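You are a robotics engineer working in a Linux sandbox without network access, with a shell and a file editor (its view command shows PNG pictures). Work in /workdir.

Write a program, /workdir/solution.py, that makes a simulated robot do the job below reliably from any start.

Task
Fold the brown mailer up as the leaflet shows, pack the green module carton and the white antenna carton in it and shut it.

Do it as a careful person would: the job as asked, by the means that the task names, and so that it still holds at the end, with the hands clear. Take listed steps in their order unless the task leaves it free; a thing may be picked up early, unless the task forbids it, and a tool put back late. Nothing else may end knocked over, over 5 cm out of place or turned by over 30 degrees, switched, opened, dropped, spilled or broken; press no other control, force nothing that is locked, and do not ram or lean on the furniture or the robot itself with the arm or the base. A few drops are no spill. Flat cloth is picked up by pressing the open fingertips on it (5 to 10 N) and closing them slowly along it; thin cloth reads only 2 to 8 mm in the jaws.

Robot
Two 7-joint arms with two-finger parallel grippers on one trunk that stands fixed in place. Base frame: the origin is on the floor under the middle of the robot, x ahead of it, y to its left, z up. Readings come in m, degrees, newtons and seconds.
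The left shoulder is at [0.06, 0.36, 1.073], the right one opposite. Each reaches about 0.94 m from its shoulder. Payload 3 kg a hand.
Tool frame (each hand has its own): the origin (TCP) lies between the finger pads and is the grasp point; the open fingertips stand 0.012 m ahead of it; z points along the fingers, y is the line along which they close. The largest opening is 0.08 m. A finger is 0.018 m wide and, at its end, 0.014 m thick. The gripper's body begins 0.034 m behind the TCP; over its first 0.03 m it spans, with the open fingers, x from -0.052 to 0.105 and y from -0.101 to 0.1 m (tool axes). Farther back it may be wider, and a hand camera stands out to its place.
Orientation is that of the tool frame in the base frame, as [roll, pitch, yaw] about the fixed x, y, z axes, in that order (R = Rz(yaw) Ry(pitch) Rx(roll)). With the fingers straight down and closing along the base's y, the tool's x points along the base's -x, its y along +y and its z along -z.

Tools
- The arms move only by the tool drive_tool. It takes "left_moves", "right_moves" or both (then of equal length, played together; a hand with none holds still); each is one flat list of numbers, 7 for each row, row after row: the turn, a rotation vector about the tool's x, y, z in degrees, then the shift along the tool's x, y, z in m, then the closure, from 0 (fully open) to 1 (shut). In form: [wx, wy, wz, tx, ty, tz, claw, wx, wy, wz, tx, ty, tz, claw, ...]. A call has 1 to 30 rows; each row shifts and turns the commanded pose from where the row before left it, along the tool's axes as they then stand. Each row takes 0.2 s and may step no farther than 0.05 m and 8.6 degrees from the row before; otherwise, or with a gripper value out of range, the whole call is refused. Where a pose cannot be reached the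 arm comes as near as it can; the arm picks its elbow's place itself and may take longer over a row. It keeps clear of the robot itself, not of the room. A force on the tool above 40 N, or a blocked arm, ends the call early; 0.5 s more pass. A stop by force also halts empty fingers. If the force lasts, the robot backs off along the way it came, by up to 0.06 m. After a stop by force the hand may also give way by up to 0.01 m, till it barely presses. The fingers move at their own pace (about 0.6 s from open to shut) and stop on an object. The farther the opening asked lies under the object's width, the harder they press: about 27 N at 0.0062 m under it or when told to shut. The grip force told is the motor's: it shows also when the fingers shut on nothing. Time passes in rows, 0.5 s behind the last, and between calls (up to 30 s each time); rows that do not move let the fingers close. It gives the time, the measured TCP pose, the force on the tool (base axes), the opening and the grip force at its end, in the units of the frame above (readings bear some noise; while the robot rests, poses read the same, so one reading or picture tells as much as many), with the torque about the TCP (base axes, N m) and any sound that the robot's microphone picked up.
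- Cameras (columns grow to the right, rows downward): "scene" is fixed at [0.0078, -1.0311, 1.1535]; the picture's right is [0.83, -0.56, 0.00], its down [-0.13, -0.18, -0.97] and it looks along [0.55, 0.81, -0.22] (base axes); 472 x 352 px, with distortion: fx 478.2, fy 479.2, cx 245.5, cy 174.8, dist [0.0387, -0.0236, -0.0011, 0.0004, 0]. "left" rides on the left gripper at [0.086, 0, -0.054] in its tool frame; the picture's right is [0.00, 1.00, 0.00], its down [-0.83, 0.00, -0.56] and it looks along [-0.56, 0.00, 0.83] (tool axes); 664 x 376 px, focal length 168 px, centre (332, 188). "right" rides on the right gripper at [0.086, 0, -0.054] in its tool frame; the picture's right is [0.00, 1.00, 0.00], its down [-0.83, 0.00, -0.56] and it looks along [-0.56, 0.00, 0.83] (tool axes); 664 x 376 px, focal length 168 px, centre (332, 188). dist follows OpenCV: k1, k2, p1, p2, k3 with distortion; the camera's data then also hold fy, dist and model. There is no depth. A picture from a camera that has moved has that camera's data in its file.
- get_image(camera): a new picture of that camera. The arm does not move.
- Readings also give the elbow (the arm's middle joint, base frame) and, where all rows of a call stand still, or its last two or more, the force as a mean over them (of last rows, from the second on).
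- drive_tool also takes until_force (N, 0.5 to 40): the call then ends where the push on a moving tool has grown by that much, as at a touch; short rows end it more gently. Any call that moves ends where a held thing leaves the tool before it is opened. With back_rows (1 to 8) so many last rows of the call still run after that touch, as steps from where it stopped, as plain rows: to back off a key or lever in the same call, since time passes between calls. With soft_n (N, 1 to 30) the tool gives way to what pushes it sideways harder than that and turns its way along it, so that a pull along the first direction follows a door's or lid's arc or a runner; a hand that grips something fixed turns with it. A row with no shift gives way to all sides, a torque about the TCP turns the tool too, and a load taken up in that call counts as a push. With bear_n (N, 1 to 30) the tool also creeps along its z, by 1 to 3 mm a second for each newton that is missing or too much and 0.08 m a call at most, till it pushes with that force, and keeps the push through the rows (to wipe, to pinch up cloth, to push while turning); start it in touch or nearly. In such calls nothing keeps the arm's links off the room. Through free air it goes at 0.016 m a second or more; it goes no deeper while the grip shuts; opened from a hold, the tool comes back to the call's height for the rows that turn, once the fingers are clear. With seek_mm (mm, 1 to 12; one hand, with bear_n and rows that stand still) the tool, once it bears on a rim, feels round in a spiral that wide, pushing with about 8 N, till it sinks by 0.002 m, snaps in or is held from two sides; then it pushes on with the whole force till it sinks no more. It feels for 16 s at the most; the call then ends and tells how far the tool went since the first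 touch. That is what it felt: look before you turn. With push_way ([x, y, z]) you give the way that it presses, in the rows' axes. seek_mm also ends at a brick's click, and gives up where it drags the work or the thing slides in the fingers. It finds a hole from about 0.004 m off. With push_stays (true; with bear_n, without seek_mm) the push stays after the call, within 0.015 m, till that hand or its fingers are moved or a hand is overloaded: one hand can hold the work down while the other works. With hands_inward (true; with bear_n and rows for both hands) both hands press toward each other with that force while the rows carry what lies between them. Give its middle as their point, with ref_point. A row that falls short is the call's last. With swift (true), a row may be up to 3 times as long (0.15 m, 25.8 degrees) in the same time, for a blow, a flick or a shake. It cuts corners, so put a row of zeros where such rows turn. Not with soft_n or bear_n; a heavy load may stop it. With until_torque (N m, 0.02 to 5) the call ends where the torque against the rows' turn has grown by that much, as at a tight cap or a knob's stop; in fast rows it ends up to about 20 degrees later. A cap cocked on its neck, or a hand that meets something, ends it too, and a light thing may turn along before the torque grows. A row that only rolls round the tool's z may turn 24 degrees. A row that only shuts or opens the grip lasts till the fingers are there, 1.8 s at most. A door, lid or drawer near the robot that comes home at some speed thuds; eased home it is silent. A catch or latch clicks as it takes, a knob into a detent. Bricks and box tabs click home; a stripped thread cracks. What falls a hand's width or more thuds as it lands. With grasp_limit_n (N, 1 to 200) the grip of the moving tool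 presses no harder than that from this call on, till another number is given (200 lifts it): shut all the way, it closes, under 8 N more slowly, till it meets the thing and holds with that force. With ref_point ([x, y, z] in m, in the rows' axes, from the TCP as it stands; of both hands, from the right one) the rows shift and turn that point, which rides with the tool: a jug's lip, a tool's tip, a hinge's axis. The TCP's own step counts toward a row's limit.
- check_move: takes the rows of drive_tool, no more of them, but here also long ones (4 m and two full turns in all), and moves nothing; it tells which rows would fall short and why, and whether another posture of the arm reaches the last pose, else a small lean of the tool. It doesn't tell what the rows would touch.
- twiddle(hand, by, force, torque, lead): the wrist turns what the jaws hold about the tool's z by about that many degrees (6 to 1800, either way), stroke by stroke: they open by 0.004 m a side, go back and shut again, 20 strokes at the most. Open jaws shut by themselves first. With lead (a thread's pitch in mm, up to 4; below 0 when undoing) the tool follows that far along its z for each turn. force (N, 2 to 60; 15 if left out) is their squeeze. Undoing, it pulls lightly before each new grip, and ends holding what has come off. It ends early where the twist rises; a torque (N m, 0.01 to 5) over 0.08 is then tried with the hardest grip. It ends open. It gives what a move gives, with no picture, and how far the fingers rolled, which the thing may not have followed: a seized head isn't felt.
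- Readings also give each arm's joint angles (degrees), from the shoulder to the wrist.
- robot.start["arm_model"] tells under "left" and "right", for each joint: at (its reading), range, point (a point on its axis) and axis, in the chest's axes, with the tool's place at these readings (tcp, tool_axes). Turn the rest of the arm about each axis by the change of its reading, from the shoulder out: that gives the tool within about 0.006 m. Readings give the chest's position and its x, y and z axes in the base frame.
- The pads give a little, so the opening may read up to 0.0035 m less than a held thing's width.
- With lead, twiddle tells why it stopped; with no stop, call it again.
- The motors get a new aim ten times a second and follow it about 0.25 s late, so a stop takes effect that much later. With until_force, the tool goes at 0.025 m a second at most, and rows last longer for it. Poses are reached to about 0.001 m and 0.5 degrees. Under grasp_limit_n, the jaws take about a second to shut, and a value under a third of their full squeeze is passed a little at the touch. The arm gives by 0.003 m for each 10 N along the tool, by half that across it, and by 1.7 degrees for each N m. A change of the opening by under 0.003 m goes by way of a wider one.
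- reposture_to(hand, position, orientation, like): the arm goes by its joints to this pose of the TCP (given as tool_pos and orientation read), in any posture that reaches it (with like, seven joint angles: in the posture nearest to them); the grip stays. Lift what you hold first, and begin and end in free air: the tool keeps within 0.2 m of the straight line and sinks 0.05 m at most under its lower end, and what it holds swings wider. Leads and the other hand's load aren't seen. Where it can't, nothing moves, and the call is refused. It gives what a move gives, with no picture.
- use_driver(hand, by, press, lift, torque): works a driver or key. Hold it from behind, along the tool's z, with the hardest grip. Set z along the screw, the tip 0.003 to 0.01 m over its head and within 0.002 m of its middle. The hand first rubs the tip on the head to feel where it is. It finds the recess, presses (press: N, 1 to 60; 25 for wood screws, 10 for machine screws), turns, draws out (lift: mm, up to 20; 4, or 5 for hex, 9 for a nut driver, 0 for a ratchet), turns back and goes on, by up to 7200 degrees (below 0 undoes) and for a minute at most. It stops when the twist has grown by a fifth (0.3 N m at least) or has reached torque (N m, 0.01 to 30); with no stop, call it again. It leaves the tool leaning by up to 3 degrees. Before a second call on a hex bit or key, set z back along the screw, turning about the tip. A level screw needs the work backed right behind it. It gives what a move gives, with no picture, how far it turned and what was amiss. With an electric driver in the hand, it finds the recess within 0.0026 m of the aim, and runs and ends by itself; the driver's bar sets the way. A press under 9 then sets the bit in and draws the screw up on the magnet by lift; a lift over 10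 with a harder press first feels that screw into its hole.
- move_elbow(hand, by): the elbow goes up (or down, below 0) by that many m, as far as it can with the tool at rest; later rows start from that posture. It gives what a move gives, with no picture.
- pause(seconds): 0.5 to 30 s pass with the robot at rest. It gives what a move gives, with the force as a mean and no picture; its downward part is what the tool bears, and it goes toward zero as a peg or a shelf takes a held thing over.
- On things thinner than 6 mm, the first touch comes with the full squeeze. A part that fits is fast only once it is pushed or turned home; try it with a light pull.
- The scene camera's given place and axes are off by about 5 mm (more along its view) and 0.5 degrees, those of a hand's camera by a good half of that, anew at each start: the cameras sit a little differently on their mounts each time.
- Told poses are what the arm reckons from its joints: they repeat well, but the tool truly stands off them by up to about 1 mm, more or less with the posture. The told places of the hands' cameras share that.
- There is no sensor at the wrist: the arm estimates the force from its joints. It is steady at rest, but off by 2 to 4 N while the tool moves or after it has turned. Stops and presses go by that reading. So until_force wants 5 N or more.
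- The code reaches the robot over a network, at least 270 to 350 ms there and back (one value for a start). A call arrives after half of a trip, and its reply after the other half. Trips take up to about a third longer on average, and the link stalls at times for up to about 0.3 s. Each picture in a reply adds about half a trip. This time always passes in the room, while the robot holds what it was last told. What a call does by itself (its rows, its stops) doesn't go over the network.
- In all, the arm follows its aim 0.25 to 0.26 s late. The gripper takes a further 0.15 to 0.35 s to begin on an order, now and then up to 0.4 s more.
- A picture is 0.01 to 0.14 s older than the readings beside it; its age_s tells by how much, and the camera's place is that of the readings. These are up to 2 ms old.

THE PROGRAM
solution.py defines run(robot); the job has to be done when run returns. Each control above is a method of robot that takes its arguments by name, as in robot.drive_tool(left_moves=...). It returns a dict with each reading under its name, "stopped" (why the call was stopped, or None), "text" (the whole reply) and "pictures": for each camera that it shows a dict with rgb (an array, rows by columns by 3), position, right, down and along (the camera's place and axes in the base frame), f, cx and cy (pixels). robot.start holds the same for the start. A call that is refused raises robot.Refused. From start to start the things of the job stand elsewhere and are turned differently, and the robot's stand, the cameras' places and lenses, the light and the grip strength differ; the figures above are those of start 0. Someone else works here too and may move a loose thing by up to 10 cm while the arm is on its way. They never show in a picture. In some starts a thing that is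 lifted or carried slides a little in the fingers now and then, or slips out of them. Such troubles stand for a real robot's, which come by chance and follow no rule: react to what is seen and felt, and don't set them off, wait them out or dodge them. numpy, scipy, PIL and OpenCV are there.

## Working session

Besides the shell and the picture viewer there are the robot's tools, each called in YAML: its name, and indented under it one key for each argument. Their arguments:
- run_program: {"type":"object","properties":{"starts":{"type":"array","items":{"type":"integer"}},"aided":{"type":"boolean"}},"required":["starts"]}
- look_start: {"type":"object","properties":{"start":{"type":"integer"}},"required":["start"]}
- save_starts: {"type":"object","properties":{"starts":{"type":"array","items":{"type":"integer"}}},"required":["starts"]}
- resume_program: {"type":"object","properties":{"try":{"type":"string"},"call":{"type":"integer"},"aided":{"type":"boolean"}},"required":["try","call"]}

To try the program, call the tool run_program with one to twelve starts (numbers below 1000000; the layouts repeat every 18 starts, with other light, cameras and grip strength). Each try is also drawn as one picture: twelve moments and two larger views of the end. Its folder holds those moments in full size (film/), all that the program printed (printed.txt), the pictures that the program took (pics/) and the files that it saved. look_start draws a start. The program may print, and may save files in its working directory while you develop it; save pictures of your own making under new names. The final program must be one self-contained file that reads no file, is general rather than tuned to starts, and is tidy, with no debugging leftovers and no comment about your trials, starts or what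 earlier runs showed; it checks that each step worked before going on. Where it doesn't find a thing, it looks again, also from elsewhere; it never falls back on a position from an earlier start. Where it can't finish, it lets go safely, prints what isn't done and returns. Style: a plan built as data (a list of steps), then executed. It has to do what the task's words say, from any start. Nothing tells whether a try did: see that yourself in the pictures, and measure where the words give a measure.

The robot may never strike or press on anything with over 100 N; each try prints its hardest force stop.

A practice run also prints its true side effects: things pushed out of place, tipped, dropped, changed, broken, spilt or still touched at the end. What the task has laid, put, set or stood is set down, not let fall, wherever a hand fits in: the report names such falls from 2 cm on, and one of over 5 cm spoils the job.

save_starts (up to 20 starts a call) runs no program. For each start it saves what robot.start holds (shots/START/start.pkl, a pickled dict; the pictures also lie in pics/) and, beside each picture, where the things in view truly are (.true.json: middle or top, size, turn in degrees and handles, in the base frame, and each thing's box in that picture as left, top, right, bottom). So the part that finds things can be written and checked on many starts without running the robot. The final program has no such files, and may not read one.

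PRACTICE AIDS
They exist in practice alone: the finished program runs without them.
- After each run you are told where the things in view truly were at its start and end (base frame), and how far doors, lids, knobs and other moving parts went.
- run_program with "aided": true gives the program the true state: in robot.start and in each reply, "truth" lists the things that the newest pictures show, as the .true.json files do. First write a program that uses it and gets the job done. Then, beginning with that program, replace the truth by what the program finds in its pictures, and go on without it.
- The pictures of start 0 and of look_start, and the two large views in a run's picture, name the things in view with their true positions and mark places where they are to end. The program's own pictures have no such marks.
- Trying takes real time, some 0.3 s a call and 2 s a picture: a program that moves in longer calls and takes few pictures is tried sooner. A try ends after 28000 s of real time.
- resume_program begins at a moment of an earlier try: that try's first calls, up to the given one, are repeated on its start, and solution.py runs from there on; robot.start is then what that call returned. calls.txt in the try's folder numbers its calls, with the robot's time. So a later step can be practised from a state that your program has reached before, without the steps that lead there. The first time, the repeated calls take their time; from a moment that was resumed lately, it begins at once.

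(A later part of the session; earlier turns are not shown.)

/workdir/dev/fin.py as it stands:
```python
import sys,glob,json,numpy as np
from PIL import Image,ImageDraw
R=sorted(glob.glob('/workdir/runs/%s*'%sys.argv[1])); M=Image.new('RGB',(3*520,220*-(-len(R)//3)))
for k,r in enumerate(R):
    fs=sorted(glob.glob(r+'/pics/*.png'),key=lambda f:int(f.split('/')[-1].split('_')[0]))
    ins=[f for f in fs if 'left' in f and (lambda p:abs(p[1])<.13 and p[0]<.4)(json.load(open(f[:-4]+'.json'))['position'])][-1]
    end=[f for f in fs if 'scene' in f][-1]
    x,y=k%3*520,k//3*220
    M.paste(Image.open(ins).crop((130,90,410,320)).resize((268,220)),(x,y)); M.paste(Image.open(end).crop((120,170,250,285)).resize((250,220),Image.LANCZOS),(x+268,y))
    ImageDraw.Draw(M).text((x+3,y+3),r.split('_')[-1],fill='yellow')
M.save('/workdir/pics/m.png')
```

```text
truly, parts that move: brown mailer left lid wing turns from 90 (shut) to 0 (open) degrees: 0 at the start, -1.5 to 170.7 on the way, 97.6 at the end; brown mailer right front ear turns from 90 (shut) to 0 (open) degrees: -0 at the start, -49.4 to 172 on the way, 89.5 at the end; brown mailer left back ear turns from 90 (shut) to 0 (open) degrees: 0 at the start, -44.2 to 172 on the way, 89.6 at the end; brown mailer lid turns from 90 (shut) to 0 (open) degrees: 0 at the start, -2.9 to 91 on the way, 91 at the end; brown mailer back wall turns from 90 (shut) to 0 (open) degrees: -0 at the start, -0 to 152 on the way, 91.2 at the end; brown mailer tuck flap turns from 90 (shut) to 0 (open) degrees: -0 at the start, -1.8 to 113.8 on the way, 88.6 at the end; brown mailer right wall top turns from 90 (shut) to 0 (open) degrees: 0 at the start, -0.5 to 98.7 on the way, 89.5 at the end; brown mailer right inner wall turns from 90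 (shut) to 0 (open) degrees: 0 at the start, -0.1 to 100.3 on the way, 89.8 at the end
The mailer is folded, packed and shut.

start 1021: the program ran to its end; ended at 975 s after 440 calls; force stops 0; side effects: none; picture: runs/076_start1021/film.png
truly, at the start (base frame, m): brown mailer middle [0.489, 0.06, 0.741], turned -98.0 degrees; green module carton middle [0.572, 0.392, 0.749], turned -149.0 degrees; brown mailer inside top [0.493, 0.06, 0.743], turned -98.0 degrees; white antenna carton middle [0.644, -0.159, 0.749], turned 165.0 degrees; brown mailer right outer wall middle [0.471, -0.069, 0.741], turned to 0.0 degrees (shut 90.0, open 0.0); brown mailer right wall top middle [0.466, -0.103, 0.741], turned to 0.0 degrees (shut 90.0, open 0.0); brown mailer right inner wall middle [0.461, -0.137, 0.741], turned to 0.0 degrees (shut 90.0, open 0.0); brown mailer right back ear middle [0.563, -0.074, 0.741], turned to 0.0 degrees (shut 90.0, open 0.0); brown mailer left inner wall middle [0.518, 0.257, 0.741], turned to 0.0 degrees (shut 90.0, open 0.0); brown mailer right front ear middle [0.381, -0.048, 0.741], turned to -0.0 degrees (shut 90.0, open 0.0); brown mailer left wall top middle [0.513, 0.223, 0.741], turned to 0.0 degrees (shut 90.0, open 0.0); blue test plug middle [0.659, 0.505, 0.746], turned 90.0 degrees; brown mailer back wall middle [0.581, 0.047, 0.741], turned to -0.0 degrees (shut 90.0, open 0.0); brown mailer left back ear middle [0.598, 0.168, 0.741], turned to 0.0 degrees (shut 90.0, open 0.0); brown mailer left outer wall middle [0.508, 0.189, 0.741], turned to 0.0 degrees (shut 90.0, open 0.0); brown mailer front wall middle [0.397, 0.073, 0.741], turned to 0.0 degrees (shut 90.0, open 0.0)
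truly, at the end (base frame, m): brown mailer left wall top middle [0.472, 0.113, 0.805], turned to 89.4 degrees (shut 90.0, open 0.0); brown mailer left outer wall middle [0.472, 0.116, 0.773], turned to 89.6 degrees (shut 90.0, open 0.0); brown mailer left inner wall middle [0.472, 0.109, 0.774], turned to 89.9 degrees (shut 90.0, open 0.0); brown mailer right wall top middle [0.473, -0.077, 0.805], turned to 89.0 degrees (shut 90.0, open 0.0); brown mailer right outer wall middle [0.473, -0.081, 0.773], turned to 89.6 degrees (shut 90.0, open 0.0); blue test plug middle [0.659, 0.505, 0.746], turned 90.0 degrees; brown mailer right inner wall middle [0.473, -0.074, 0.774], turned to 90.3 degrees (shut 90.0, open 0.0); brown mailer right lid wing middle [0.473, -0.066, 0.779], turned to 97.8 degrees (shut 90.0, open 0.0); blue test plug middle [0.659, 0.545, 0.746], turned 90.0 degrees; brown mailer lid middle [0.473, 0.018, 0.802], turned to 90.9 degrees (shut 90.0, open 0.0); brown mailer back wall middle [0.533, 0.018, 0.773], turned to 91.2 degrees (shut 90.0, open 0.0); red test lead middle [0.781, -0.47, 0.743]; grey test plug middle [0.659, 0.565, 0.746], turned 90.0 degrees; brown mailer front wall middle [0.411, 0.017, 0.773], turned to 89.1 degrees (shut 90.0, open 0.0); blue test lead middle [0.78, 0.525, 0.743]; grey test plug middle [0.659, 0.605, 0.746], turned 90.0 degrees
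truly, parts that move: brown mailer right outer wall turns from 90 (shut) to 0 (open) degrees: 0 at the start, 0 to 90.6 on the way, 89.6 at the end; brown mailer right wall top turns from 90 (shut) to 0 (open) degrees: 0 at the start, -0.4 to 98.6 on the way, 89 at the end; brown mailer right inner wall turns from 90 (shut) to 0 (open) degrees: 0 at the start, 0 to 108.7 on the way, 90.3 at the end; brown mailer right back ear turns from 90 (shut) to 0 (open) degrees: 0 at the start, -41.9 to 172 on the way, 89.5 at the end; brown mailer left inner wall turns from 90 (shut) to 0 (open) degrees: 0 at the start, -0.1 to 109.9 on the way, 89.9 at the end; brown mailer right front ear turns from 90 (shut) to 0 (open) degrees: -0 at the start, -46 to 172 on the way, 89.5 at the end; brown mailer left wall top turns from 90 (shut) to 0 (open) degrees: 0 at the start, -0.6 to 98.8 on the way, 89.4 at the end; brown mailer back wall turns from 90 (shut) to 0 (open) degrees: -0 at the start, -0 to 151.4 on the way, 91.2 at the end
Trouble in 'make room': the white carton is not under the hand
The mailer is folded, packed and shut.

start 1022: the program ran to its end; ended at 1031 s after 447 calls; force stops 0; side effects: none; picture: runs/076_start1022/film.png
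truly, at the start (base frame, m): brown mailer middle [0.566, 0.126, 0.741], turned 57.0 degrees; green module carton middle [0.509, 0.427, 0.749], turned 52.0 degrees; brown mailer inside top [0.563, 0.128, 0.743], turned 57.0 degrees; white antenna carton middle [0.394, -0.137, 0.749], turned -97.0 degrees; brown mailer right lid wing middle [0.47, 0.319, 0.741], turned to 0.0 degrees (shut 90.0, open 0.0); brown mailer tuck flap middle [0.338, 0.274, 0.741], turned to -0.0 degrees (shut 90.0, open 0.0); brown mailer lid middle [0.411, 0.226, 0.741], turned to 0.0 degrees (shut 90.0, open 0.0); brown mailer left inner wall middle [0.459, -0.041, 0.741], turned to 0.0 degrees (shut 90.0, open 0.0); brown mailer left wall top middle [0.477, -0.012, 0.741], turned to 0.0 degrees (shut 90.0, open 0.0); brown mailer left outer wall middle [0.496, 0.017, 0.741], turned to 0.0 degrees (shut 90.0, open 0.0); brown mailer right back ear middle [0.556, 0.279, 0.741], turned to 0.0 degrees (shut 90.0, open 0.0); brown mailer left front ear middle [0.577, -0.026, 0.741], turned to -0.0 degrees (shut 90.0, open 0.0); brown mailer back wall middle [0.488, 0.177, 0.741], turned to -0.0 degrees (shut 90.0, open 0.0); brown mailer left back ear middle [0.423, 0.073, 0.741], turned to 0.0 degrees (shut 90.0, open 0.0); brown mailer left lid wing middle [0.351, 0.134, 0.741], turned to 0.0 degrees (shut 90.0, open 0.0); blue test plug middle [0.559, 0.555, 0.746], turned 90.0 degrees
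truly, at the end (base frame, m): red test plug middle [0.559, -0.4, 0.746], turned 90.0 degrees; red test plug middle [0.559, -0.44, 0.746], turned 90.0 degrees; yellow test plug middle [0.559, -0.46, 0.746], turned 90.0 degrees; red test lead middle [0.681, -0.42, 0.743]; brown mailer right wall top middle [0.429, -0.114, 0.805], turned to 89.6 degrees (shut 90.0, open 0.0); yellow test plug middle [0.559, -0.5, 0.746], turned 90.0 degrees; brown mailer right outer wall middle [0.429, -0.118, 0.773], turned to 89.6 degrees (shut 90.0, open 0.0); green test plug middle [0.559, -0.52, 0.746], turned 90.0 degrees; yellow test lead middle [0.681, -0.48, 0.743]; brown mailer left wall top middle [0.425, 0.076, 0.805], turned to 89.7 degrees (shut 90.0, open 0.0); brown mailer left outer wall middle [0.425, 0.079, 0.773], turned to 89.6 degrees (shut 90.0, open 0.0); blue test plug middle [0.559, 0.555, 0.746], turned 90.0 degrees; brown mailer left inner wall middle [0.425, 0.072, 0.774], turned to 89.6 degrees (shut 90.0, open 0.0); green test plug middle [0.559, -0.56, 0.746], turned 90.0 degrees; green test lead middle [0.681, -0.54, 0.743]; brown mailer back wall middle [0.488, -0.018, 0.773], turned to 91.2 degrees (shut 90.0, open 0.0)
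truly, parts that move: brown mailer right lid wing turns from 90 (shut) to 0 (open) degrees: 0 at the start, 0 to 170.1 on the way, 97.2 at the end; brown mailer tuck flap turns from 90 (shut) to 0 (open) degrees: -0 at the start, -1 to 113.4 on the way, 88.6 at the end; brown mailer lid turns from 90 (shut) to 0 (open) degrees: 0 at the start, -1.6 to 91 on the way, 91 at the end; brown mailer left inner wall turns from 90 (shut) to 0 (open) degrees: 0 at the start, 0 to 109.8 on the way, 89.6 at the end; brown mailer left wall top turns from 90 (shut) to 0 (open) degrees: 0 at the start, -0.6 to 98.6 on the way, 89.7 at the end; brown mailer left outer wall turns from 90 (shut) to 0 (open) degrees: 0 at the start, -3 to 90.6 on the way, 89.6 at the end; brown mailer right back ear turns from 90 (shut) to 0 (open) degrees: 0 at the start, -41.1 to 172 on the way, 89.5 at the end; brown mailer left front ear turns from 90 (shut) to 0 (open) degrees: -0 at the start, -49.3 to 172 on the way, 90 at the end
The mailer is folded, packed and shut.

start 1023: the program ran to its end; ended at 962 s after 430 calls; force stops 0; side effects: none; picture: runs/076_start1023/film.png
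truly, at the start (base frame, m): brown mailer middle [0.538, 0.004, 0.741], turned -70.0 degrees; green module carton middle [0.604, 0.268, 0.749], turned 74.0 degrees; brown mailer inside top [0.542, 0.006, 0.743], turned -70.0 degrees; white antenna carton middle [0.815, -0.248, 0.749], turned -87.0 degrees; brown mailer left back ear middle [0.582, 0.151, 0.741], turned to 0.0 degrees (shut 90.0, open 0.0); brown mailer left lid wing middle [0.674, 0.173, 0.741], turned to 0.0 degrees (shut 90.0, open 0.0); brown mailer left inner wall middle [0.469, 0.191, 0.741], turned to 0.0 degrees (shut 90.0, open 0.0); brown mailer left wall top middle [0.481, 0.159, 0.741], turned to 0.0 degrees (shut 90.0, open 0.0); brown mailer left outer wall middle [0.493, 0.126, 0.741], turned to 0.0 degrees (shut 90.0, open 0.0); brown mailer right inner wall middle [0.608, -0.182, 0.741], turned to 0.0 degrees (shut 90.0, open 0.0); brown mailer right wall top middle [0.596, -0.15, 0.741], turned to 0.0 degrees (shut 90.0, open 0.0); brown mailer right outer wall middle [0.584, -0.117, 0.741], turned to 0.0 degrees (shut 90.0, open 0.0); brown mailer lid middle [0.711, 0.069, 0.741], turned to 0.0 degrees (shut 90.0, open 0.0); brown mailer back wall middle [0.626, 0.037, 0.741], turned to -0.0 degrees (shut 90.0, open 0.0); brown mailer right front ear middle [0.495, -0.142, 0.741], turned to -0.0 degrees (shut 90.0, open 0.0); brown mailer right back ear middle [0.667, -0.078, 0.741], turned to 0.0 degrees (shut 90.0, open 0.0)
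truly, at the end (base frame, m): brown mailer left wall top middle [0.478, 0.097, 0.805], turned to 89.3 degrees (shut 90.0, open 0.0); brown mailer right wall top middle [0.474, -0.093, 0.805], turned to 89.4 degrees (shut 90.0, open 0.0); brown mailer left outer wall middle [0.478, 0.101, 0.773], turned to 89.6 degrees (shut 90.0, open 0.0); brown mailer right outer wall middle [0.474, -0.096, 0.773], turned to 89.6 degrees (shut 90.0, open 0.0); brown mailer left inner wall middle [0.478, 0.094, 0.774], turned to 90.0 degrees (shut 90.0, open 0.0); blue test plug middle [0.709, 0.455, 0.746], turned 90.0 degrees; blue test plug middle [0.709, 0.495, 0.746], turned 90.0 degrees; red test plug middle [0.709, -0.5, 0.746], turned 90.0 degrees; red test plug middle [0.709, -0.54, 0.746], turned 90.0 degrees; brown mailer lid middle [0.476, 0.002, 0.802], turned to 90.8 degrees (shut 90.0, open 0.0); brown mailer back wall middle [0.537, 0.001, 0.773], turned to 91.2 degrees (shut 90.0, open 0.0); grey test plug middle [0.709, 0.555, 0.746], turned 90.0 degrees; yellow test plug middle [0.709, -0.56, 0.746], turned 90.0 degrees; brown mailer front wall middle [0.414, 0.003, 0.773], turned to 89.1 degrees (shut 90.0, open 0.0); blue test lead middle [0.83, 0.475, 0.743]; yellow test plug middle [0.709, -0.6, 0.746], turned 90.0 degrees
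truly, parts that move: brown mailer left back ear turns from 90 (shut) to 0 (open) degrees: 0 at the start, -44.7 to 171.8 on the way, 89.6 at the end; brown mailer left lid wing turns from 90 (shut) to 0 (open) degrees: 0 at the start, -1.5 to 170.9 on the way, 97.5 at the end; brown mailer left inner wall turns from 90 (shut) to 0 (open) degrees: 0 at the start, 0 to 110.4 on the way, 90 at the end; brown mailer left wall top turns from 90 (shut) to 0 (open) degrees: 0 at the start, -0.5 to 98.8 on the way, 89.3 at the end; brown mailer left outer wall turns from 90 (shut) to 0 (open) degrees: 0 at the start, -3.5 to 90.6 on the way, 89.6 at the end; brown mailer right inner wall turns from 90 (shut) to 0 (open) degrees: 0 at the start, -0.1 to 109 on the way, 89.9 at the end; brown mailer right wall top turns from 90 (shut) to 0 (open) degrees: 0 at the start, -0.6 to 98.6 on the way, 89.4 at the end; brown mailer right outer wall turns from 90 (shut) to 0 (open) degrees: 0 at the start, -0.2 to 90.6 on the way, 89.6 at the end
The mailer is folded, packed and shut.

start 2017: the program ran to its end; ended at 966 s after 427 calls; force stops 0; side effects: none; picture: runs/076_start2017/film.png
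truly, at the start (base frame, m): brown mailer middle [0.418, -0.086, 0.741], turned -128.0 degrees; green module carton middle [0.541, 0.238, 0.749], turned -109.0 degrees; brown mailer inside top [0.421, -0.088, 0.743], turned -128.0 degrees; white antenna carton middle [0.549, -0.38, 0.749], turned -175.0 degrees; brown mailer right lid wing middle [0.497, -0.287, 0.741], turned to 0.0 degrees (shut 90.0, open 0.0); brown mailer left inner wall middle [0.541, 0.071, 0.741], turned to 0.0 degrees (shut 90.0, open 0.0); brown mailer lid middle [0.564, -0.199, 0.741], turned to 0.0 degrees (shut 90.0, open 0.0); brown mailer tuck flap middle [0.633, -0.253, 0.741], turned to -0.0 degrees (shut 90.0, open 0.0); brown mailer left wall top middle [0.52, 0.044, 0.741], turned to 0.0 degrees (shut 90.0, open 0.0); brown mailer right back ear middle [0.415, -0.239, 0.741], turned to 0.0 degrees (shut 90.0, open 0.0); brown mailer left outer wall middle [0.498, 0.017, 0.741], turned to 0.0 degrees (shut 90.0, open 0.0); brown mailer back wall middle [0.492, -0.143, 0.741], turned to -0.0 degrees (shut 90.0, open 0.0); brown mailer left front ear middle [0.421, 0.067, 0.741], turned to -0.0 degrees (shut 90.0, open 0.0); brown mailer left back ear middle [0.566, -0.046, 0.741], turned to 0.0 degrees (shut 90.0, open 0.0); mailer leaflet middle [0.848, 0.081, 0.873], turned -89.0 degrees; red test plug middle [0.559, -0.5, 0.746], turned 90.0 degrees
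truly, at the end (base frame, m): blue test plug middle [0.559, 0.455, 0.746], turned 90.0 degrees; blue test plug middle [0.559, 0.495, 0.746], turned 90.0 degrees; red test plug middle [0.559, -0.5, 0.746], turned 90.0 degrees; brown mailer left wall top middle [0.427, 0.099, 0.805], turned to 89.9 degrees (shut 90.0, open 0.0); grey test plug middle [0.559, 0.515, 0.746], turned 90.0 degrees; brown mailer right wall top middle [0.432, -0.091, 0.805], turned to 90.0 degrees (shut 90.0, open 0.0); blue test lead middle [0.68, 0.475, 0.743]; brown mailer left outer wall middle [0.427, 0.102, 0.773], turned to 89.6 degrees (shut 90.0, open 0.0); brown mailer right outer wall middle [0.432, -0.095, 0.773], turned to 89.6 degrees (shut 90.0, open 0.0); brown mailer left inner wall middle [0.427, 0.095, 0.774], turned to 89.4 degrees (shut 90.0, open 0.0); red test lead middle [0.681, -0.52, 0.743]; grey test plug middle [0.559, 0.555, 0.746], turned 90.0 degrees; grey test lead middle [0.68, 0.535, 0.743]; brown mailer back wall middle [0.49, 0.006, 0.773], turned to 91.2 degrees (shut 90.0, open 0.0); brown mailer lid middle [0.43, 0.004, 0.802], turned to 91.1 degrees (shut 90.0, open 0.0); yellow test lead middle [0.681, -0.58, 0.743]
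truly, parts that move: brown mailer right lid wing turns from 90 (shut) to 0 (open) degrees: 0 at the start, -1.5 to 172 on the way, 97.8 at the end; brown mailer left inner wall turns from 90 (shut) to 0 (open) degrees: 0 at the start, 0 to 109.5 on the way, 89.4 at the end; brown mailer lid turns from 90 (shut) to 0 (open) degrees: 0 at the start, -1.4 to 91.1 on the way, 91.1 at the end; brown mailer tuck flap turns from 90 (shut) to 0 (open) degrees: -0 at the start, -1.2 to 115.6 on the way, 88.5 at the end; brown mailer left wall top turns from 90 (shut) to 0 (open) degrees: 0 at the start, -0.6 to 98.5 on the way, 89.9 at the end; brown mailer right back ear turns from 90 (shut) to 0 (open) degrees: 0 at the start, -43.3 to 172 on the way, 89.5 at the end; brown mailer left outer wall turns from 90 (shut) to 0 (open) degrees: 0 at the start, -2.9 to 90.6 on the way, 89.6 at the end; brown mailer back wall turns from 90 (shut) to 0 (open) degrees: -0 at the start, -0 to 151.7 on the way, 91.2 at the end
The mailer is folded, packed and shut.

start 2018: the program ran to its end; ended at 1021 s after 458 calls; force stops 0; side effects: none; picture: runs/076_start2018/film.png
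truly, at the start (base frame, m): brown mailer middle [0.489, -0.091, 0.741], turned -81.0 degrees; green module carton middle [0.684, 0.345, 0.749], turned 178.0 degrees; brown mailer inside top [0.493, -0.091, 0.743], turned -81.0 degrees; white antenna carton middle [0.594, -0.328, 0.749], turned -107.0 degrees; brown mailer right inner wall middle [0.521, -0.288, 0.741], turned to 0.0 degrees (shut 90.0, open 0.0); brown mailer right wall top middle [0.515, -0.254, 0.741], turned to 0.0 degrees (shut 90.0, open 0.0); brown mailer right front ear middle [0.418, -0.227, 0.741], turned to -0.0 degrees (shut 90.0, open 0.0); brown mailer right outer wall middle [0.51, -0.22, 0.741], turned to 0.0 degrees (shut 90.0, open 0.0); brown mailer right back ear middle [0.599, -0.198, 0.741], turned to 0.0 degrees (shut 90.0, open 0.0); brown mailer left back ear middle [0.56, 0.044, 0.741], turned to 0.0 degrees (shut 90.0, open 0.0); brown mailer left inner wall middle [0.457, 0.105, 0.741], turned to 0.0 degrees (shut 90.0, open 0.0); brown mailer left wall top middle [0.463, 0.071, 0.741], turned to 0.0 degrees (shut 90.0, open 0.0); brown mailer front wall middle [0.397, -0.106, 0.741], turned to 0.0 degrees (shut 90.0, open 0.0); brown mailer left lid wing middle [0.654, 0.047, 0.741], turned to 0.0 degrees (shut 90.0, open 0.0); brown mailer left outer wall middle [0.468, 0.037, 0.741], turned to 0.0 degrees (shut 90.0, open 0.0); brown mailer back wall middle [0.581, -0.077, 0.741], turned to -0.0 degrees (shut 90.0, open 0.0)
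truly, at the end (base frame, m): brown mailer middle [0.47, -0.023, 0.741], turned -89.0 degrees; brown mailer right wall top middle [0.471, -0.118, 0.805], turned to 89.4 degrees (shut 90.0, open 0.0); brown mailer right outer wall middle [0.471, -0.122, 0.773], turned to 89.6 degrees (shut 90.0, open 0.0); blue test plug middle [0.659, 0.455, 0.746], turned 90.0 degrees; brown mailer left wall top middle [0.469, 0.072, 0.805], turned to 89.0 degrees (shut 90.0, open 0.0); blue test plug middle [0.659, 0.495, 0.746], turned 90.0 degrees; brown mailer left outer wall middle [0.469, 0.076, 0.773], turned to 89.6 degrees (shut 90.0, open 0.0); brown mailer left inner wall middle [0.469, 0.068, 0.774], turned to 90.4 degrees (shut 90.0, open 0.0); grey test plug middle [0.659, 0.515, 0.746], turned 90.0 degrees; brown mailer lid middle [0.47, -0.023, 0.802], turned to 91.0 degrees (shut 90.0, open 0.0); brown mailer back wall middle [0.531, -0.022, 0.773], turned to 91.2 degrees (shut 90.0, open 0.0); grey test plug middle [0.659, 0.555, 0.746], turned 90.0 degrees; blue test lead middle [0.78, 0.475, 0.743]; black test plug middle [0.659, 0.575, 0.746], turned 90.0 degrees; brown mailer front wall middle [0.408, -0.024, 0.773], turned to 89.2 degrees (shut 90.0, open 0.0); red test lead middle [0.781, -0.52, 0.743]
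truly, parts that move: brown mailer right inner wall turns from 90 (shut) to 0 (open) degrees: 0 at the start, -0.1 to 109.1 on the way, 90 at the end; brown mailer right wall top turns from 90 (shut) to 0 (open) degrees: 0 at the start, -0.5 to 98.8 on the way, 89.4 at the end; brown mailer right front ear turns from 90 (shut) to 0 (open) degrees: -0 at the start, -48 to 172 on the way, 89.5 at the end; brown mailer right outer wall turns from 90 (shut) to 0 (open) degrees: 0 at the start, 0 to 90.6 on the way, 89.6 at the end; brown mailer right back ear turns from 90 (shut) to 0 (open) degrees: 0 at the start, -41.5 to 172 on the way, 89.5 at the end; brown mailer left back ear turns from 90 (shut) to 0 (open) degrees: 0 at the start, -41.5 to 171.6 on the way, 89.7 at the end; brown mailer left inner wall turns from 90 (shut) to 0 (open) degrees: 0 at the start, 0 to 109.3 on the way, 90.4 at the end; brown mailer left wall top turns from 90 (shut) to 0 (open) degrees: 0 at the start, -0.7 to 98.8 on the way, 89 at the end
Trouble in 'pack the white antenna carton': the white carton is not under the hand
Trouble in 'pack the white antenna carton': stopped in row 1 (right hand): the held thing left the tool; the commanded pose is now the measured one
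The mailer is folded, packed and shut.

start 2021: the program ran to its end; ended at 932 s after 427 calls; force stops 0; side effects: none; picture: runs/076_start2021/film.png
truly, at the start (base frame, m): brown mailer middle [0.501, -0.032, 0.741], turned -55.0 degrees; green module carton middle [0.547, 0.277, 0.749], turned 129.0 degrees; brown mailer inside top [0.504, -0.029, 0.743], turned -55.0 degrees; white antenna carton middle [0.629, -0.326, 0.749], turned -32.0 degrees; brown mailer right front ear middle [0.497, -0.185, 0.741], turned to -0.0 degrees (shut 90.0, open 0.0); brown mailer right outer wall middle [0.576, -0.138, 0.741], turned to 0.0 degrees (shut 90.0, open 0.0); brown mailer right wall top middle [0.596, -0.166, 0.741], turned to 0.0 degrees (shut 90.0, open 0.0); brown mailer right inner wall middle [0.616, -0.194, 0.741], turned to 0.0 degrees (shut 90.0, open 0.0); brown mailer front wall middle [0.425, -0.085, 0.741], turned to 0.0 degrees (shut 90.0, open 0.0); brown mailer right back ear middle [0.646, -0.078, 0.741], turned to 0.0 degrees (shut 90.0, open 0.0); brown mailer left lid wing middle [0.588, 0.166, 0.741], turned to 0.0 degrees (shut 90.0, open 0.0); brown mailer left back ear middle [0.505, 0.121, 0.741], turned to 0.0 degrees (shut 90.0, open 0.0); brown mailer back wall middle [0.577, 0.022, 0.741], turned to -0.0 degrees (shut 90.0, open 0.0); brown mailer left front ear middle [0.355, 0.015, 0.741], turned to -0.0 degrees (shut 90.0, open 0.0); brown mailer lid middle [0.651, 0.075, 0.741], turned to -0.0 degrees (shut 90.0, open 0.0); blue test plug middle [0.609, 0.405, 0.746], turned 90.0 degrees
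truly, at the end (base frame, m): blue test plug middle [0.609, 0.405, 0.746], turned 90.0 degrees; blue test plug middle [0.609, 0.445, 0.746], turned 90.0 degrees; brown mailer right wall top middle [0.472, -0.113, 0.805], turned to 90.1 degrees (shut 90.0, open 0.0); grey test plug middle [0.609, 0.465, 0.746], turned 90.0 degrees; brown mailer right outer wall middle [0.472, -0.116, 0.773], turned to 89.6 degrees (shut 90.0, open 0.0); brown mailer left wall top middle [0.47, 0.077, 0.805], turned to 88.2 degrees (shut 90.0, open 0.0); grey test plug middle [0.609, 0.505, 0.746], turned 90.0 degrees; blue test lead middle [0.73, 0.425, 0.743]; brown mailer left outer wall middle [0.47, 0.081, 0.773], turned to 89.6 degrees (shut 90.0, open 0.0); black test plug middle [0.609, 0.525, 0.746], turned 90.0 degrees; brown mailer left inner wall middle [0.47, 0.074, 0.774], turned to 91.1 degrees (shut 90.0, open 0.0); grey test lead middle [0.73, 0.485, 0.743]; black test plug middle [0.609, 0.565, 0.746], turned 90.0 degrees; brown mailer lid middle [0.471, -0.018, 0.802], turned to 91.0 degrees (shut 90.0, open 0.0); brown mailer back wall middle [0.532, -0.017, 0.773], turned to 91.2 degrees (shut 90.0, open 0.0); brown test plug middle [0.609, 0.585, 0.746], turned 90.0 degrees
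truly, parts that move: brown mailer right front ear turns from 90 (shut) to 0 (open) degrees: -0 at the start, -50.5 to 172 on the way, 89.5 at the end; brown mailer right outer wall turns from 90 (shut) to 0 (open) degrees: 0 at the start, 0 to 90.6 on the way, 89.6 at the end; brown mailer right wall top turns from 90 (shut) to 0 (open) degrees: 0 at the start, -0.6 to 98.7 on the way, 90.1 at the end; brown mailer right inner wall turns from 90 (shut) to 0 (open) degrees: 0 at the start, -0.1 to 104.5 on the way, 89.2 at the end; brown mailer front wall turns from 90 (shut) to 0 (open) degrees: 0 at the start, 0 to 153.9 on the way, 89.1 at the end; brown mailer right back ear turns from 90 (shut) to 0 (open) degrees: 0 at the start, -44.9 to 172 on the way, 89.5 at the end; brown mailer left lid wing turns from 90 (shut) to 0 (open) degrees: 0 at the start, -1.5 to 172 on the way, 95.7 at the end; brown mailer left back ear turns from 90 (shut) to 0 (open) degrees: 0 at the start, -44.9 to 172 on the way, 89.6 at the end
The mailer is folded, packed and shut.

start 2027: the program ran to its end; ended at 996 s after 448 calls; force stops 0; side effects: none; picture: runs/076_start2027/film.png
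truly, at the start (base frame, m): brown mailer middle [0.557, 0.126, 0.741], turned -152.0 degrees; green module carton middle [0.462, 0.331, 0.749], turned 138.0 degrees; brown mailer inside top [0.559, 0.122, 0.743], turned -152.0 degrees; white antenna carton middle [0.419, -0.148, 0.749], turned -172.0 degrees; brown mailer front wall middle [0.514, 0.208, 0.741], turned to 0.0 degrees (shut 90.0, open 0.0); brown mailer left front ear middle [0.623, 0.264, 0.741], turned to -0.0 degrees (shut 90.0, open 0.0); brown mailer right lid wing middle [0.546, -0.09, 0.741], turned to 0.0 degrees (shut 90.0, open 0.0); brown mailer right front ear middle [0.406, 0.15, 0.741], turned to -0.0 degrees (shut 90.0, open 0.0); blue test plug middle [0.609, 0.505, 0.746], turned 90.0 degrees; brown mailer right back ear middle [0.491, -0.012, 0.741], turned to 0.0 degrees (shut 90.0, open 0.0); brown mailer left outer wall middle [0.672, 0.186, 0.741], turned to 0.0 degrees (shut 90.0, open 0.0); brown mailer lid middle [0.643, -0.037, 0.741], turned to 0.0 degrees (shut 90.0, open 0.0); blue test plug middle [0.609, 0.545, 0.746], turned 90.0 degrees; brown mailer back wall middle [0.6, 0.043, 0.741], turned to -0.0 degrees (shut 90.0, open 0.0); brown mailer left wall top middle [0.703, 0.203, 0.741], turned to 0.0 degrees (shut 90.0, open 0.0); brown mailer right outer wall middle [0.442, 0.065, 0.741], turned to 0.0 degrees (shut 90.0, open 0.0)
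truly, at the end (base frame, m): brown mailer middle [0.467, 0.013, 0.741], turned -90.0 degrees; brown mailer left wall top middle [0.467, 0.108, 0.805], turned to 89.6 degrees (shut 90.0, open 0.0); brown mailer left outer wall middle [0.467, 0.111, 0.773], turned to 89.6 degrees (shut 90.0, open 0.0); brown mailer left inner wall middle [0.467, 0.104, 0.774], turned to 89.7 degrees (shut 90.0, open 0.0); brown mailer right wall top middle [0.466, -0.082, 0.805], turned to 89.0 degrees (shut 90.0, open 0.0); blue test plug middle [0.609, 0.505, 0.746], turned 90.0 degrees; brown mailer right outer wall middle [0.466, -0.086, 0.773], turned to 89.6 degrees (shut 90.0, open 0.0); brown mailer right inner wall middle [0.466, -0.079, 0.774], turned to 90.3 degrees (shut 90.0, open 0.0); red test lead middle [0.731, -0.47, 0.743]; blue test plug middle [0.609, 0.545, 0.746], turned 90.0 degrees; grey test plug middle [0.609, 0.565, 0.746], turned 90.0 degrees; brown mailer lid middle [0.467, 0.013, 0.802], turned to 91.0 degrees (shut 90.0, open 0.0); brown mailer back wall middle [0.528, 0.012, 0.773], turned to 91.2 degrees (shut 90.0, open 0.0); blue test lead middle [0.73, 0.525, 0.743]; yellow test lead middle [0.731, -0.53, 0.743]; grey test plug middle [0.609, 0.605, 0.746], turned 90.0 degrees
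truly, parts that move: brown mailer front wall turns from 90 (shut) to 0 (open) degrees: 0 at the start, 0 to 152.9 on the way, 89.1 at the end; brown mailer left front ear turns from 90 (shut) to 0 (open) degrees: -0 at the start, -46.8 to 172 on the way, 89.5 at the end; brown mailer right lid wing turns from 90 (shut) to 0 (open) degrees: 0 at the start, -1.5 to 169.2 on the way, 97.1 at the end; brown mailer right front ear turns from 90 (shut) to 0 (open) degrees: -0 at the start, -46.8 to 172 on the way, 89.5 at the end; brown mailer right back ear turns from 90 (shut) to 0 (open) degrees: 0 at the start, -42.9 to 172 on the way, 89.5 at the end; brown mailer left outer wall turns from 90 (shut) to 0 (open) degrees: 0 at the start, -3.4 to 90.6 on the way, 89.6 at the end; brown mailer lid turns from 90 (shut) to 0 (open) degrees: 0 at the start, -1.2 to 91 on the way, 91 at the end; brown mailer back wall turns from 90 (shut) to 0 (open) degrees: -0 at the start, -0 to 151.6 on the way, 91.2 at the end
The mailer is folded, packed and shut.

start 2029: the program ran to its end; ended at 432 s after 175 calls; force stops 2, the hardest at 40 N; side effects: trial box right dust is still touched; picture: runs/076_start2029/film.png
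truly, at the start (base frame, m): brown mailer middle [0.489, 0.06, 0.741], turned -98.0 degrees; green module carton middle [0.573, 0.392, 0.749], turned -149.0 degrees; brown mailer inside top [0.493, 0.059, 0.743], turned -98.0 degrees; white antenna carton middle [0.643, -0.159, 0.749], turned 165.0 degrees; brown mailer right lid wing middle [0.657, -0.076, 0.741], turned to 0.0 degrees (shut 90.0, open 0.0); brown mailer right back ear middle [0.563, -0.074, 0.741], turned to 0.0 degrees (shut 90.0, open 0.0); brown mailer lid middle [0.672, 0.033, 0.741], turned to -0.0 degrees (shut 90.0, open 0.0); brown mailer tuck flap middle [0.759, 0.021, 0.741], turned to -0.0 degrees (shut 90.0, open 0.0); brown mailer back wall middle [0.582, 0.047, 0.741], turned to -0.0 degrees (shut 90.0, open 0.0); brown mailer right wall top middle [0.466, -0.103, 0.741], turned to 0.0 degrees (shut 90.0, open 0.0); brown mailer right outer wall middle [0.471, -0.069, 0.741], turned to 0.0 degrees (shut 90.0, open 0.0); brown mailer right inner wall middle [0.461, -0.137, 0.741], turned to 0.0 degrees (shut 90.0, open 0.0); brown mailer left inner wall middle [0.518, 0.257, 0.741], turned to 0.0 degrees (shut 90.0, open 0.0); brown mailer left wall top middle [0.513, 0.223, 0.741], turned to 0.0 degrees (shut 90.0, open 0.0); brown mailer left back ear middle [0.598, 0.168, 0.741], turned to 0.0 degrees (shut 90.0, open 0.0); brown mailer left outer wall middle [0.508, 0.189, 0.741], turned to 0.0 degrees (shut 90.0, open 0.0)
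truly, at the end (base frame, m): brown mailer middle [0.401, 0.097, 0.743], turned -49.0 degrees; green module carton middle [0.573, 0.392, 0.749], turned -149.0 degrees; brown mailer inside top [0.404, 0.099, 0.745], turned -49.0 degrees; white antenna carton middle [0.649, -0.236, 0.749], turned -180.0 degrees; brown mailer right lid wing middle [0.557, 0.086, 0.855], turned to -1.5 degrees (shut 90.0, open 0.0); brown mailer lid middle [0.484, 0.169, 0.854], turned to -0.8 degrees (shut 90.0, open 0.0); brown mailer right back ear middle [0.498, 0.059, 0.78], turned to 95.7 degrees (shut 90.0, open 0.0); brown mailer tuck flap middle [0.51, 0.192, 0.935], turned to 0.1 degrees (shut 90.0, open 0.0); brown mailer back wall middle [0.456, 0.145, 0.771], turned to 68.9 degrees (shut 90.0, open 0.0); brown mailer right front ear middle [0.432, 0.002, 0.779], turned to 96.1 degrees (shut 90.0, open 0.0); brown mailer right outer wall middle [0.486, -0.001, 0.744], turned to 0.5 degrees (shut 90.0, open 0.0); brown mailer front wall middle [0.351, 0.053, 0.776], turned to 79.2 degrees (shut 90.0, open 0.0); brown mailer right wall top middle [0.509, -0.028, 0.744], turned to -0.1 degrees (shut 90.0, open 0.0); brown mailer left back ear middle [0.377, 0.197, 0.78], turned to 96.9 degrees (shut 90.0, open 0.0); brown mailer left lid wing middle [0.43, 0.257, 0.848], turned to -52.3 degrees (shut 90.0, open 0.0); brown mailer right inner wall middle [0.532, -0.053, 0.744], turned to 0.1 degrees (shut 90.0, open 0.0)
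truly, parts that move: brown mailer right lid wing turns from 90 (shut) to 0 (open) degrees: 0 at the start, -1.5 to 5.9 on the way, -1.5 at the end; brown mailer right back ear turns from 90 (shut) to 0 (open) degrees: 0 at the start, -40.5 to 172 on the way, 95.7 at the end; brown mailer lid turns from 90 (shut) to 0 (open) degrees: -0 at the start, -3.7 to 4.6 on the way, -0.8 at the end; brown mailer tuck flap turns from 90 (shut) to 0 (open) degrees: -0 at the start, -1.3 to 0.1 on the way, 0.1 at the end; brown mailer back wall turns from 90 (shut) to 0 (open) degrees: -0 at the start, -0 to 151 on the way, 68.9 at the end; brown mailer right wall top turns from 90 (shut) to 0 (open) degrees: 0 at the start, -0.5 to 1.2 on the way, -0.1 at the end; brown mailer right outer wall turns from 90 (shut) to 0 (open) degrees: 0 at the start, 0 to 0.8 on the way, 0.5 at the end; brown mailer right inner wall turns from 90 (shut) to 0 (open) degrees: 0 at the start, -0.1 to 1.2 on the way, 0.1 at the end
Trouble in 'fold the left front ear': stopped in row 8 (left hand): the force on the tool passed its limit at 40 N (the readings are from after the stop); the commanded pose is now the measured one
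Trouble in drawing back: stopped in row 4 (left hand): the force on the tool passed its limit at 40 N (the readings are from after the stop); the commanded pose is now the measured one
Trouble in drawing back: right hand out of reach, approached as far as the arm can: row 10 (row 10: the arm would meet the other arm; short by 0.008 m and 0.0 degrees)
Trouble in drawing back: right hand out of reach, approached as far as the arm can: row 1 (row 1: the arm would meet the other arm; short by 0.011 m and 0.0 degrees)
Trouble in drawing back: right hand out of reach, approached as far as the arm can: row 1 (row 1: the arm would meet the other arm; short by 0.011 m and 0.0 degrees)
Not done: fold the left front ear; set the back wall upright; keep the room clear; lock the right side wall; lock the left side wall; pack the green module carton; pack the white antenna carton; fold the tuck flap; fold the right wing; fold the left wing; shut the lid; press the lid home

start 2030: the program ran to its end; ended at 1001 s after 443 calls; force stops 0; side effects: none; picture: runs/076_start2030/film.png
truly, at the start (base frame, m): brown mailer middle [0.566, 0.126, 0.741], turned 57.0 degrees; green module carton middle [0.509, 0.427, 0.749], turned 52.0 degrees; brown mailer inside top [0.563, 0.129, 0.743], turned 57.0 degrees; white antenna carton middle [0.394, -0.137, 0.749], turned -97.0 degrees; brown mailer left front ear middle [0.577, -0.026, 0.741], turned to -0.0 degrees (shut 90.0, open 0.0); brown mailer left inner wall middle [0.459, -0.041, 0.741], turned to 0.0 degrees (shut 90.0, open 0.0); brown mailer left wall top middle [0.477, -0.012, 0.741], turned to 0.0 degrees (shut 90.0, open 0.0); brown mailer right lid wing middle [0.47, 0.32, 0.741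], turned to 0.0 degrees (shut 90.0, open 0.0); brown mailer left outer wall middle [0.496, 0.017, 0.741], turned to 0.0 degrees (shut 90.0, open 0.0); brown mailer front wall middle [0.644, 0.076, 0.741], turned to 0.0 degrees (shut 90.0, open 0.0); brown mailer right back ear middle [0.555, 0.279, 0.741], turned to 0.0 degrees (shut 90.0, open 0.0); brown mailer lid middle [0.411, 0.226, 0.741], turned to 0.0 degrees (shut 90.0, open 0.0); brown mailer tuck flap middle [0.337, 0.274, 0.741], turned to -0.0 degrees (shut 90.0, open 0.0); brown mailer back wall middle [0.488, 0.177, 0.741], turned to -0.0 degrees (shut 90.0, open 0.0); brown mailer left back ear middle [0.423, 0.073, 0.741], turned to 0.0 degrees (shut 90.0, open 0.0); blue test plug middle [0.559, 0.555, 0.746], turned 90.0 degrees
truly, at the end (base frame, m): red test lead middle [0.681, -0.42, 0.743]; brown mailer right wall top middle [0.426, -0.119, 0.804], turned to 90.9 degrees (shut 90.0, open 0.0); brown mailer right outer wall middle [0.426, -0.123, 0.773], turned to 89.6 degrees (shut 90.0, open 0.0); brown mailer right inner wall middle [0.426, -0.115, 0.773], turned to 88.5 degrees (shut 90.0, open 0.0); brown mailer right lid wing middle [0.426, -0.108, 0.779], turned to 97.0 degrees (shut 90.0, open 0.0); brown mailer left wall top middle [0.428, 0.071, 0.805], turned to 89.3 degrees (shut 90.0, open 0.0); brown mailer left outer wall middle [0.428, 0.075, 0.773], turned to 89.6 degrees (shut 90.0, open 0.0); blue test plug middle [0.559, 0.555, 0.746], turned 90.0 degrees; brown mailer left inner wall middle [0.428, 0.067, 0.774], turned to 90.0 degrees (shut 90.0, open 0.0); green test lead middle [0.681, -0.54, 0.743]; brown mailer back wall middle [0.488, -0.025, 0.773], turned to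 91.2 degrees (shut 90.0, open 0.0); brown mailer lid middle [0.427, -0.024, 0.802], turned to 90.9 degrees (shut 90.0, open 0.0); blue test plug middle [0.559, 0.595, 0.746], turned 90.0 degrees; mailer leaflet middle [0.861, 0.149, 0.873], turned -94.0 degrees; blue test lead middle [0.68, 0.575, 0.743]; grey test plug middle [0.559, 0.615, 0.746], turned 90.0 degrees
truly, parts that move: brown mailer left front ear turns from 90 (shut) to 0 (open) degrees: -0 at the start, -47.3 to 172 on the way, 89.5 at the end; brown mailer left inner wall turns from 90 (shut) to 0 (open) degrees: 0 at the start, 0 to 109.5 on the way, 90 at the end; brown mailer left wall top turns from 90 (shut) to 0 (open) degrees: 0 at the start, -0.6 to 98.5 on the way, 89.3 at the end; brown mailer right lid wing turns from 90 (shut) to 0 (open) degrees: 0 at the start, -1.5 to 169.4 on the way, 97 at the end; brown mailer left outer wall turns from 90 (shut) to 0 (open) degrees: 0 at the start, -3 to 90.6 on the way, 89.6 at the end; brown mailer front wall turns from 90 (shut) to 0 (open) degrees: 0 at the start, 0 to 153.1 on the way, 89.1 at the end; brown mailer right back ear turns from 90 (shut) to 0 (open) degrees: 0 at the start, -44 to 172 on the way, 89.5 at the end; brown mailer lid turns from 90 (shut) to 0 (open) degrees: 0 at the start, -1.7 to 90.9 on the way, 90.9 at the end
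The mailer is folded, packed and shut.
```

```bash
cd /workdir && python3 dev/fin.py 076; cmp solution.py bak/final075.py && echo same
```

```text
sameTraceback (most recent call last):
  File "/workdir/dev/fin.py", line 6, in <module>
    ins=[f for f in fs if 'left' in f and (lambda p:abs(p[1])<.13 and p[0]<.4)(json.load(open(f[:-4]+'.json'))['position'])][-1]
        ~~~~~~~~~~~~~~~~~~~~~~~~~~~~~~~~~~~~~~~~~~~~~~~~~~~~~~~~~~~~~~~~~~~~~~~~~~~~~~~~~~~~~~~~~~~~~~~~~~~~~~~~~~~~~~~~~~~~^^^^
IndexError: list index out of range
```

View /workdir/pics/m.png

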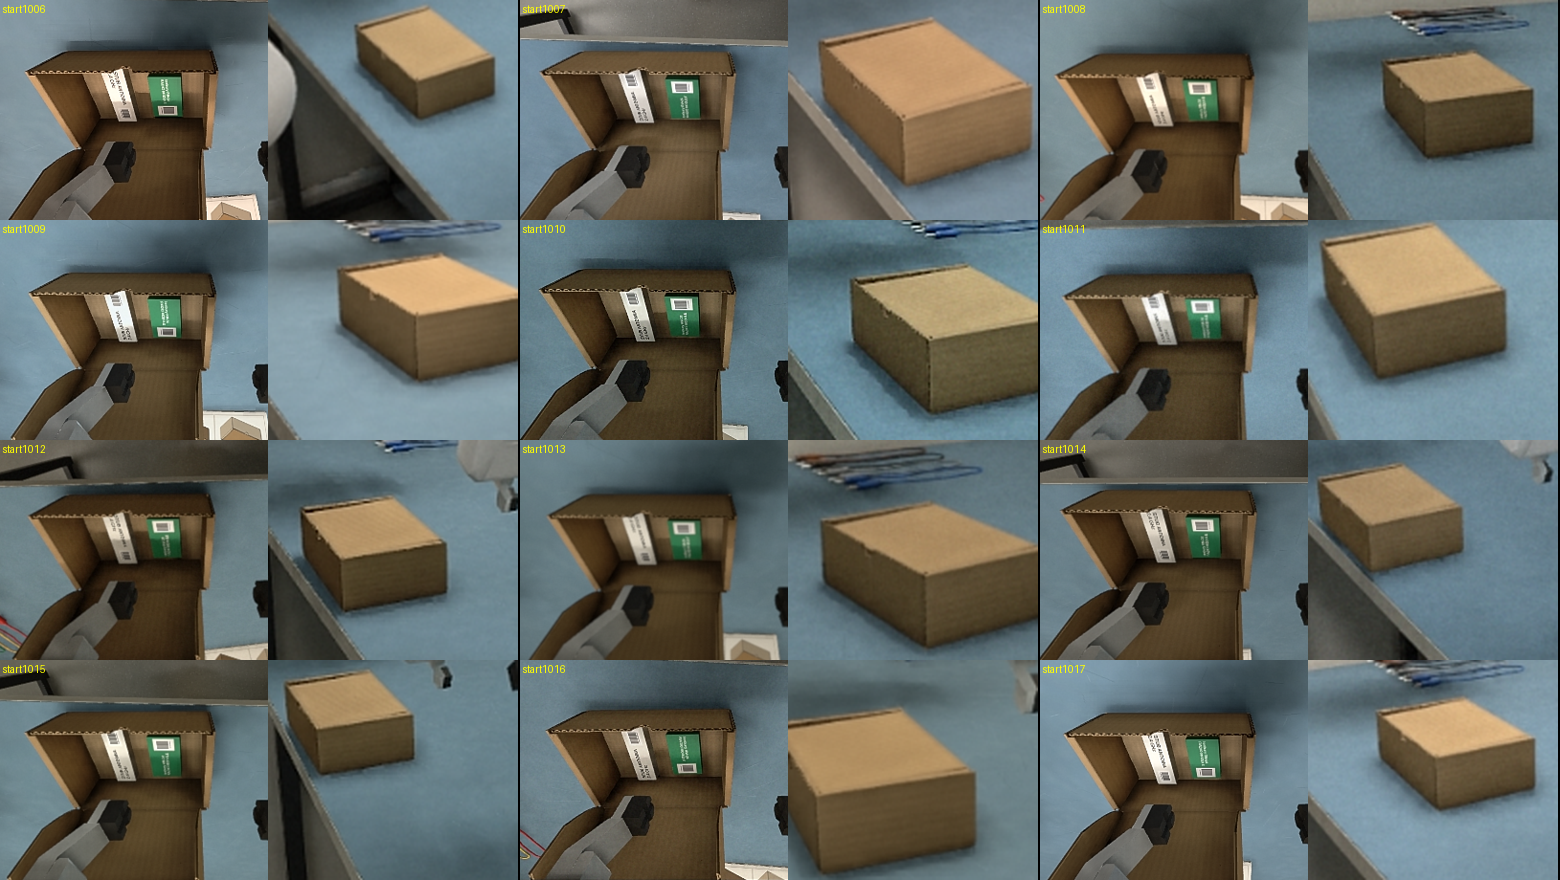

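```bash
cd /workdir && ls && ls runs | tail -30 && cat dev/fin.py && wc -l src/*.py && cat runs/076_start2029/printed.txt | tail -30
```

```text
bak
dev
pics
runs
shots
solution.py
src
start0
summ.py
074_start46
074_start47
074_start48
074_start49
074_start50
074_start51
075_start1006
075_start1007
075_start1008
075_start1009
075_start1010
075_start1011
075_start1012
075_start1013
075_start1014
075_start1015
075_start1016
075_start1017
076_start1018
076_start1019
076_start1020
076_start1021
076_start1022
076_start1023
076_start2017
076_start2018
076_start2021
076_start2027
076_start2029
076_start2030
import sys,glob,json,numpy as np
from PIL import Image,ImageDraw
R=sorted(glob.glob('/workdir/runs/%s*'%sys.argv[1])); M=Image.new('RGB',(3*520,220*-(-len(R)//3)))
for k,r in enumerate(R):
    fs=sorted(glob.glob(r+'/pics/*.png'),key=lambda f:int(f.split('/')[-1].split('_')[0]))
    ins=[f for f in fs if 'left' in f and (lambda p:abs(p[1])<.13 and p[0]<.4)(json.load(open(f[:-4]+'.json'))['position'])][-1]
    end=[f for f in fs if 'scene' in f][-1]
    x,y=k%3*520,k//3*220
    M.paste(Image.open(ins).crop((130,90,410,320)).resize((268,220)),(x,y)); M.paste(Image.open(end).crop((120,170,250,285)).resize((250,220),Image.LANCZOS),(x+268,y))
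    ImageDraw.Draw(M).text((x+3,y+3),r.split('_')[-1],fill='yellow')
M.save('/workdir/pics/m.png')
  183 src/10_arms.py
   86 src/20_shape.py
  234 src/30_eyes.py
   48 src/40_card.py
  777 src/50_job.py
   56 src/90_run.py
 1384 total
Trouble in 'fold the left front ear': stopped in row 8 (left hand): the force on the tool passed its limit at 40 N (the readings are from after the stop); the commanded pose is now the measured one
Trouble in drawing back: stopped in row 4 (left hand): the force on the tool passed its limit at 40 N (the readings are from after the stop); the commanded pose is now the measured one
Trouble in drawing back: right hand out of reach, approached as far as the arm can: row 10 (row 10: the arm would meet the other arm; short by 0.008 m and 0.0 degrees)
Trouble in drawing back: right hand out of reach, approached as far as the arm can: row 1 (row 1: the arm would meet the other arm; short by 0.011 m and 0.0 degrees)
Trouble in drawing back: right hand out of reach, approached as far as the arm can: row 1 (row 1: the arm would meet the other arm; short by 0.011 m and 0.0 degrees)
Not done: fold the left front ear; set the back wall upright; keep the room clear; lock the right side wall; lock the left side wall; pack the green module carton; pack the white antenna carton; fold the tuck flap; fold the right wing; fold the left wing; shut the lid; press the lid home
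```

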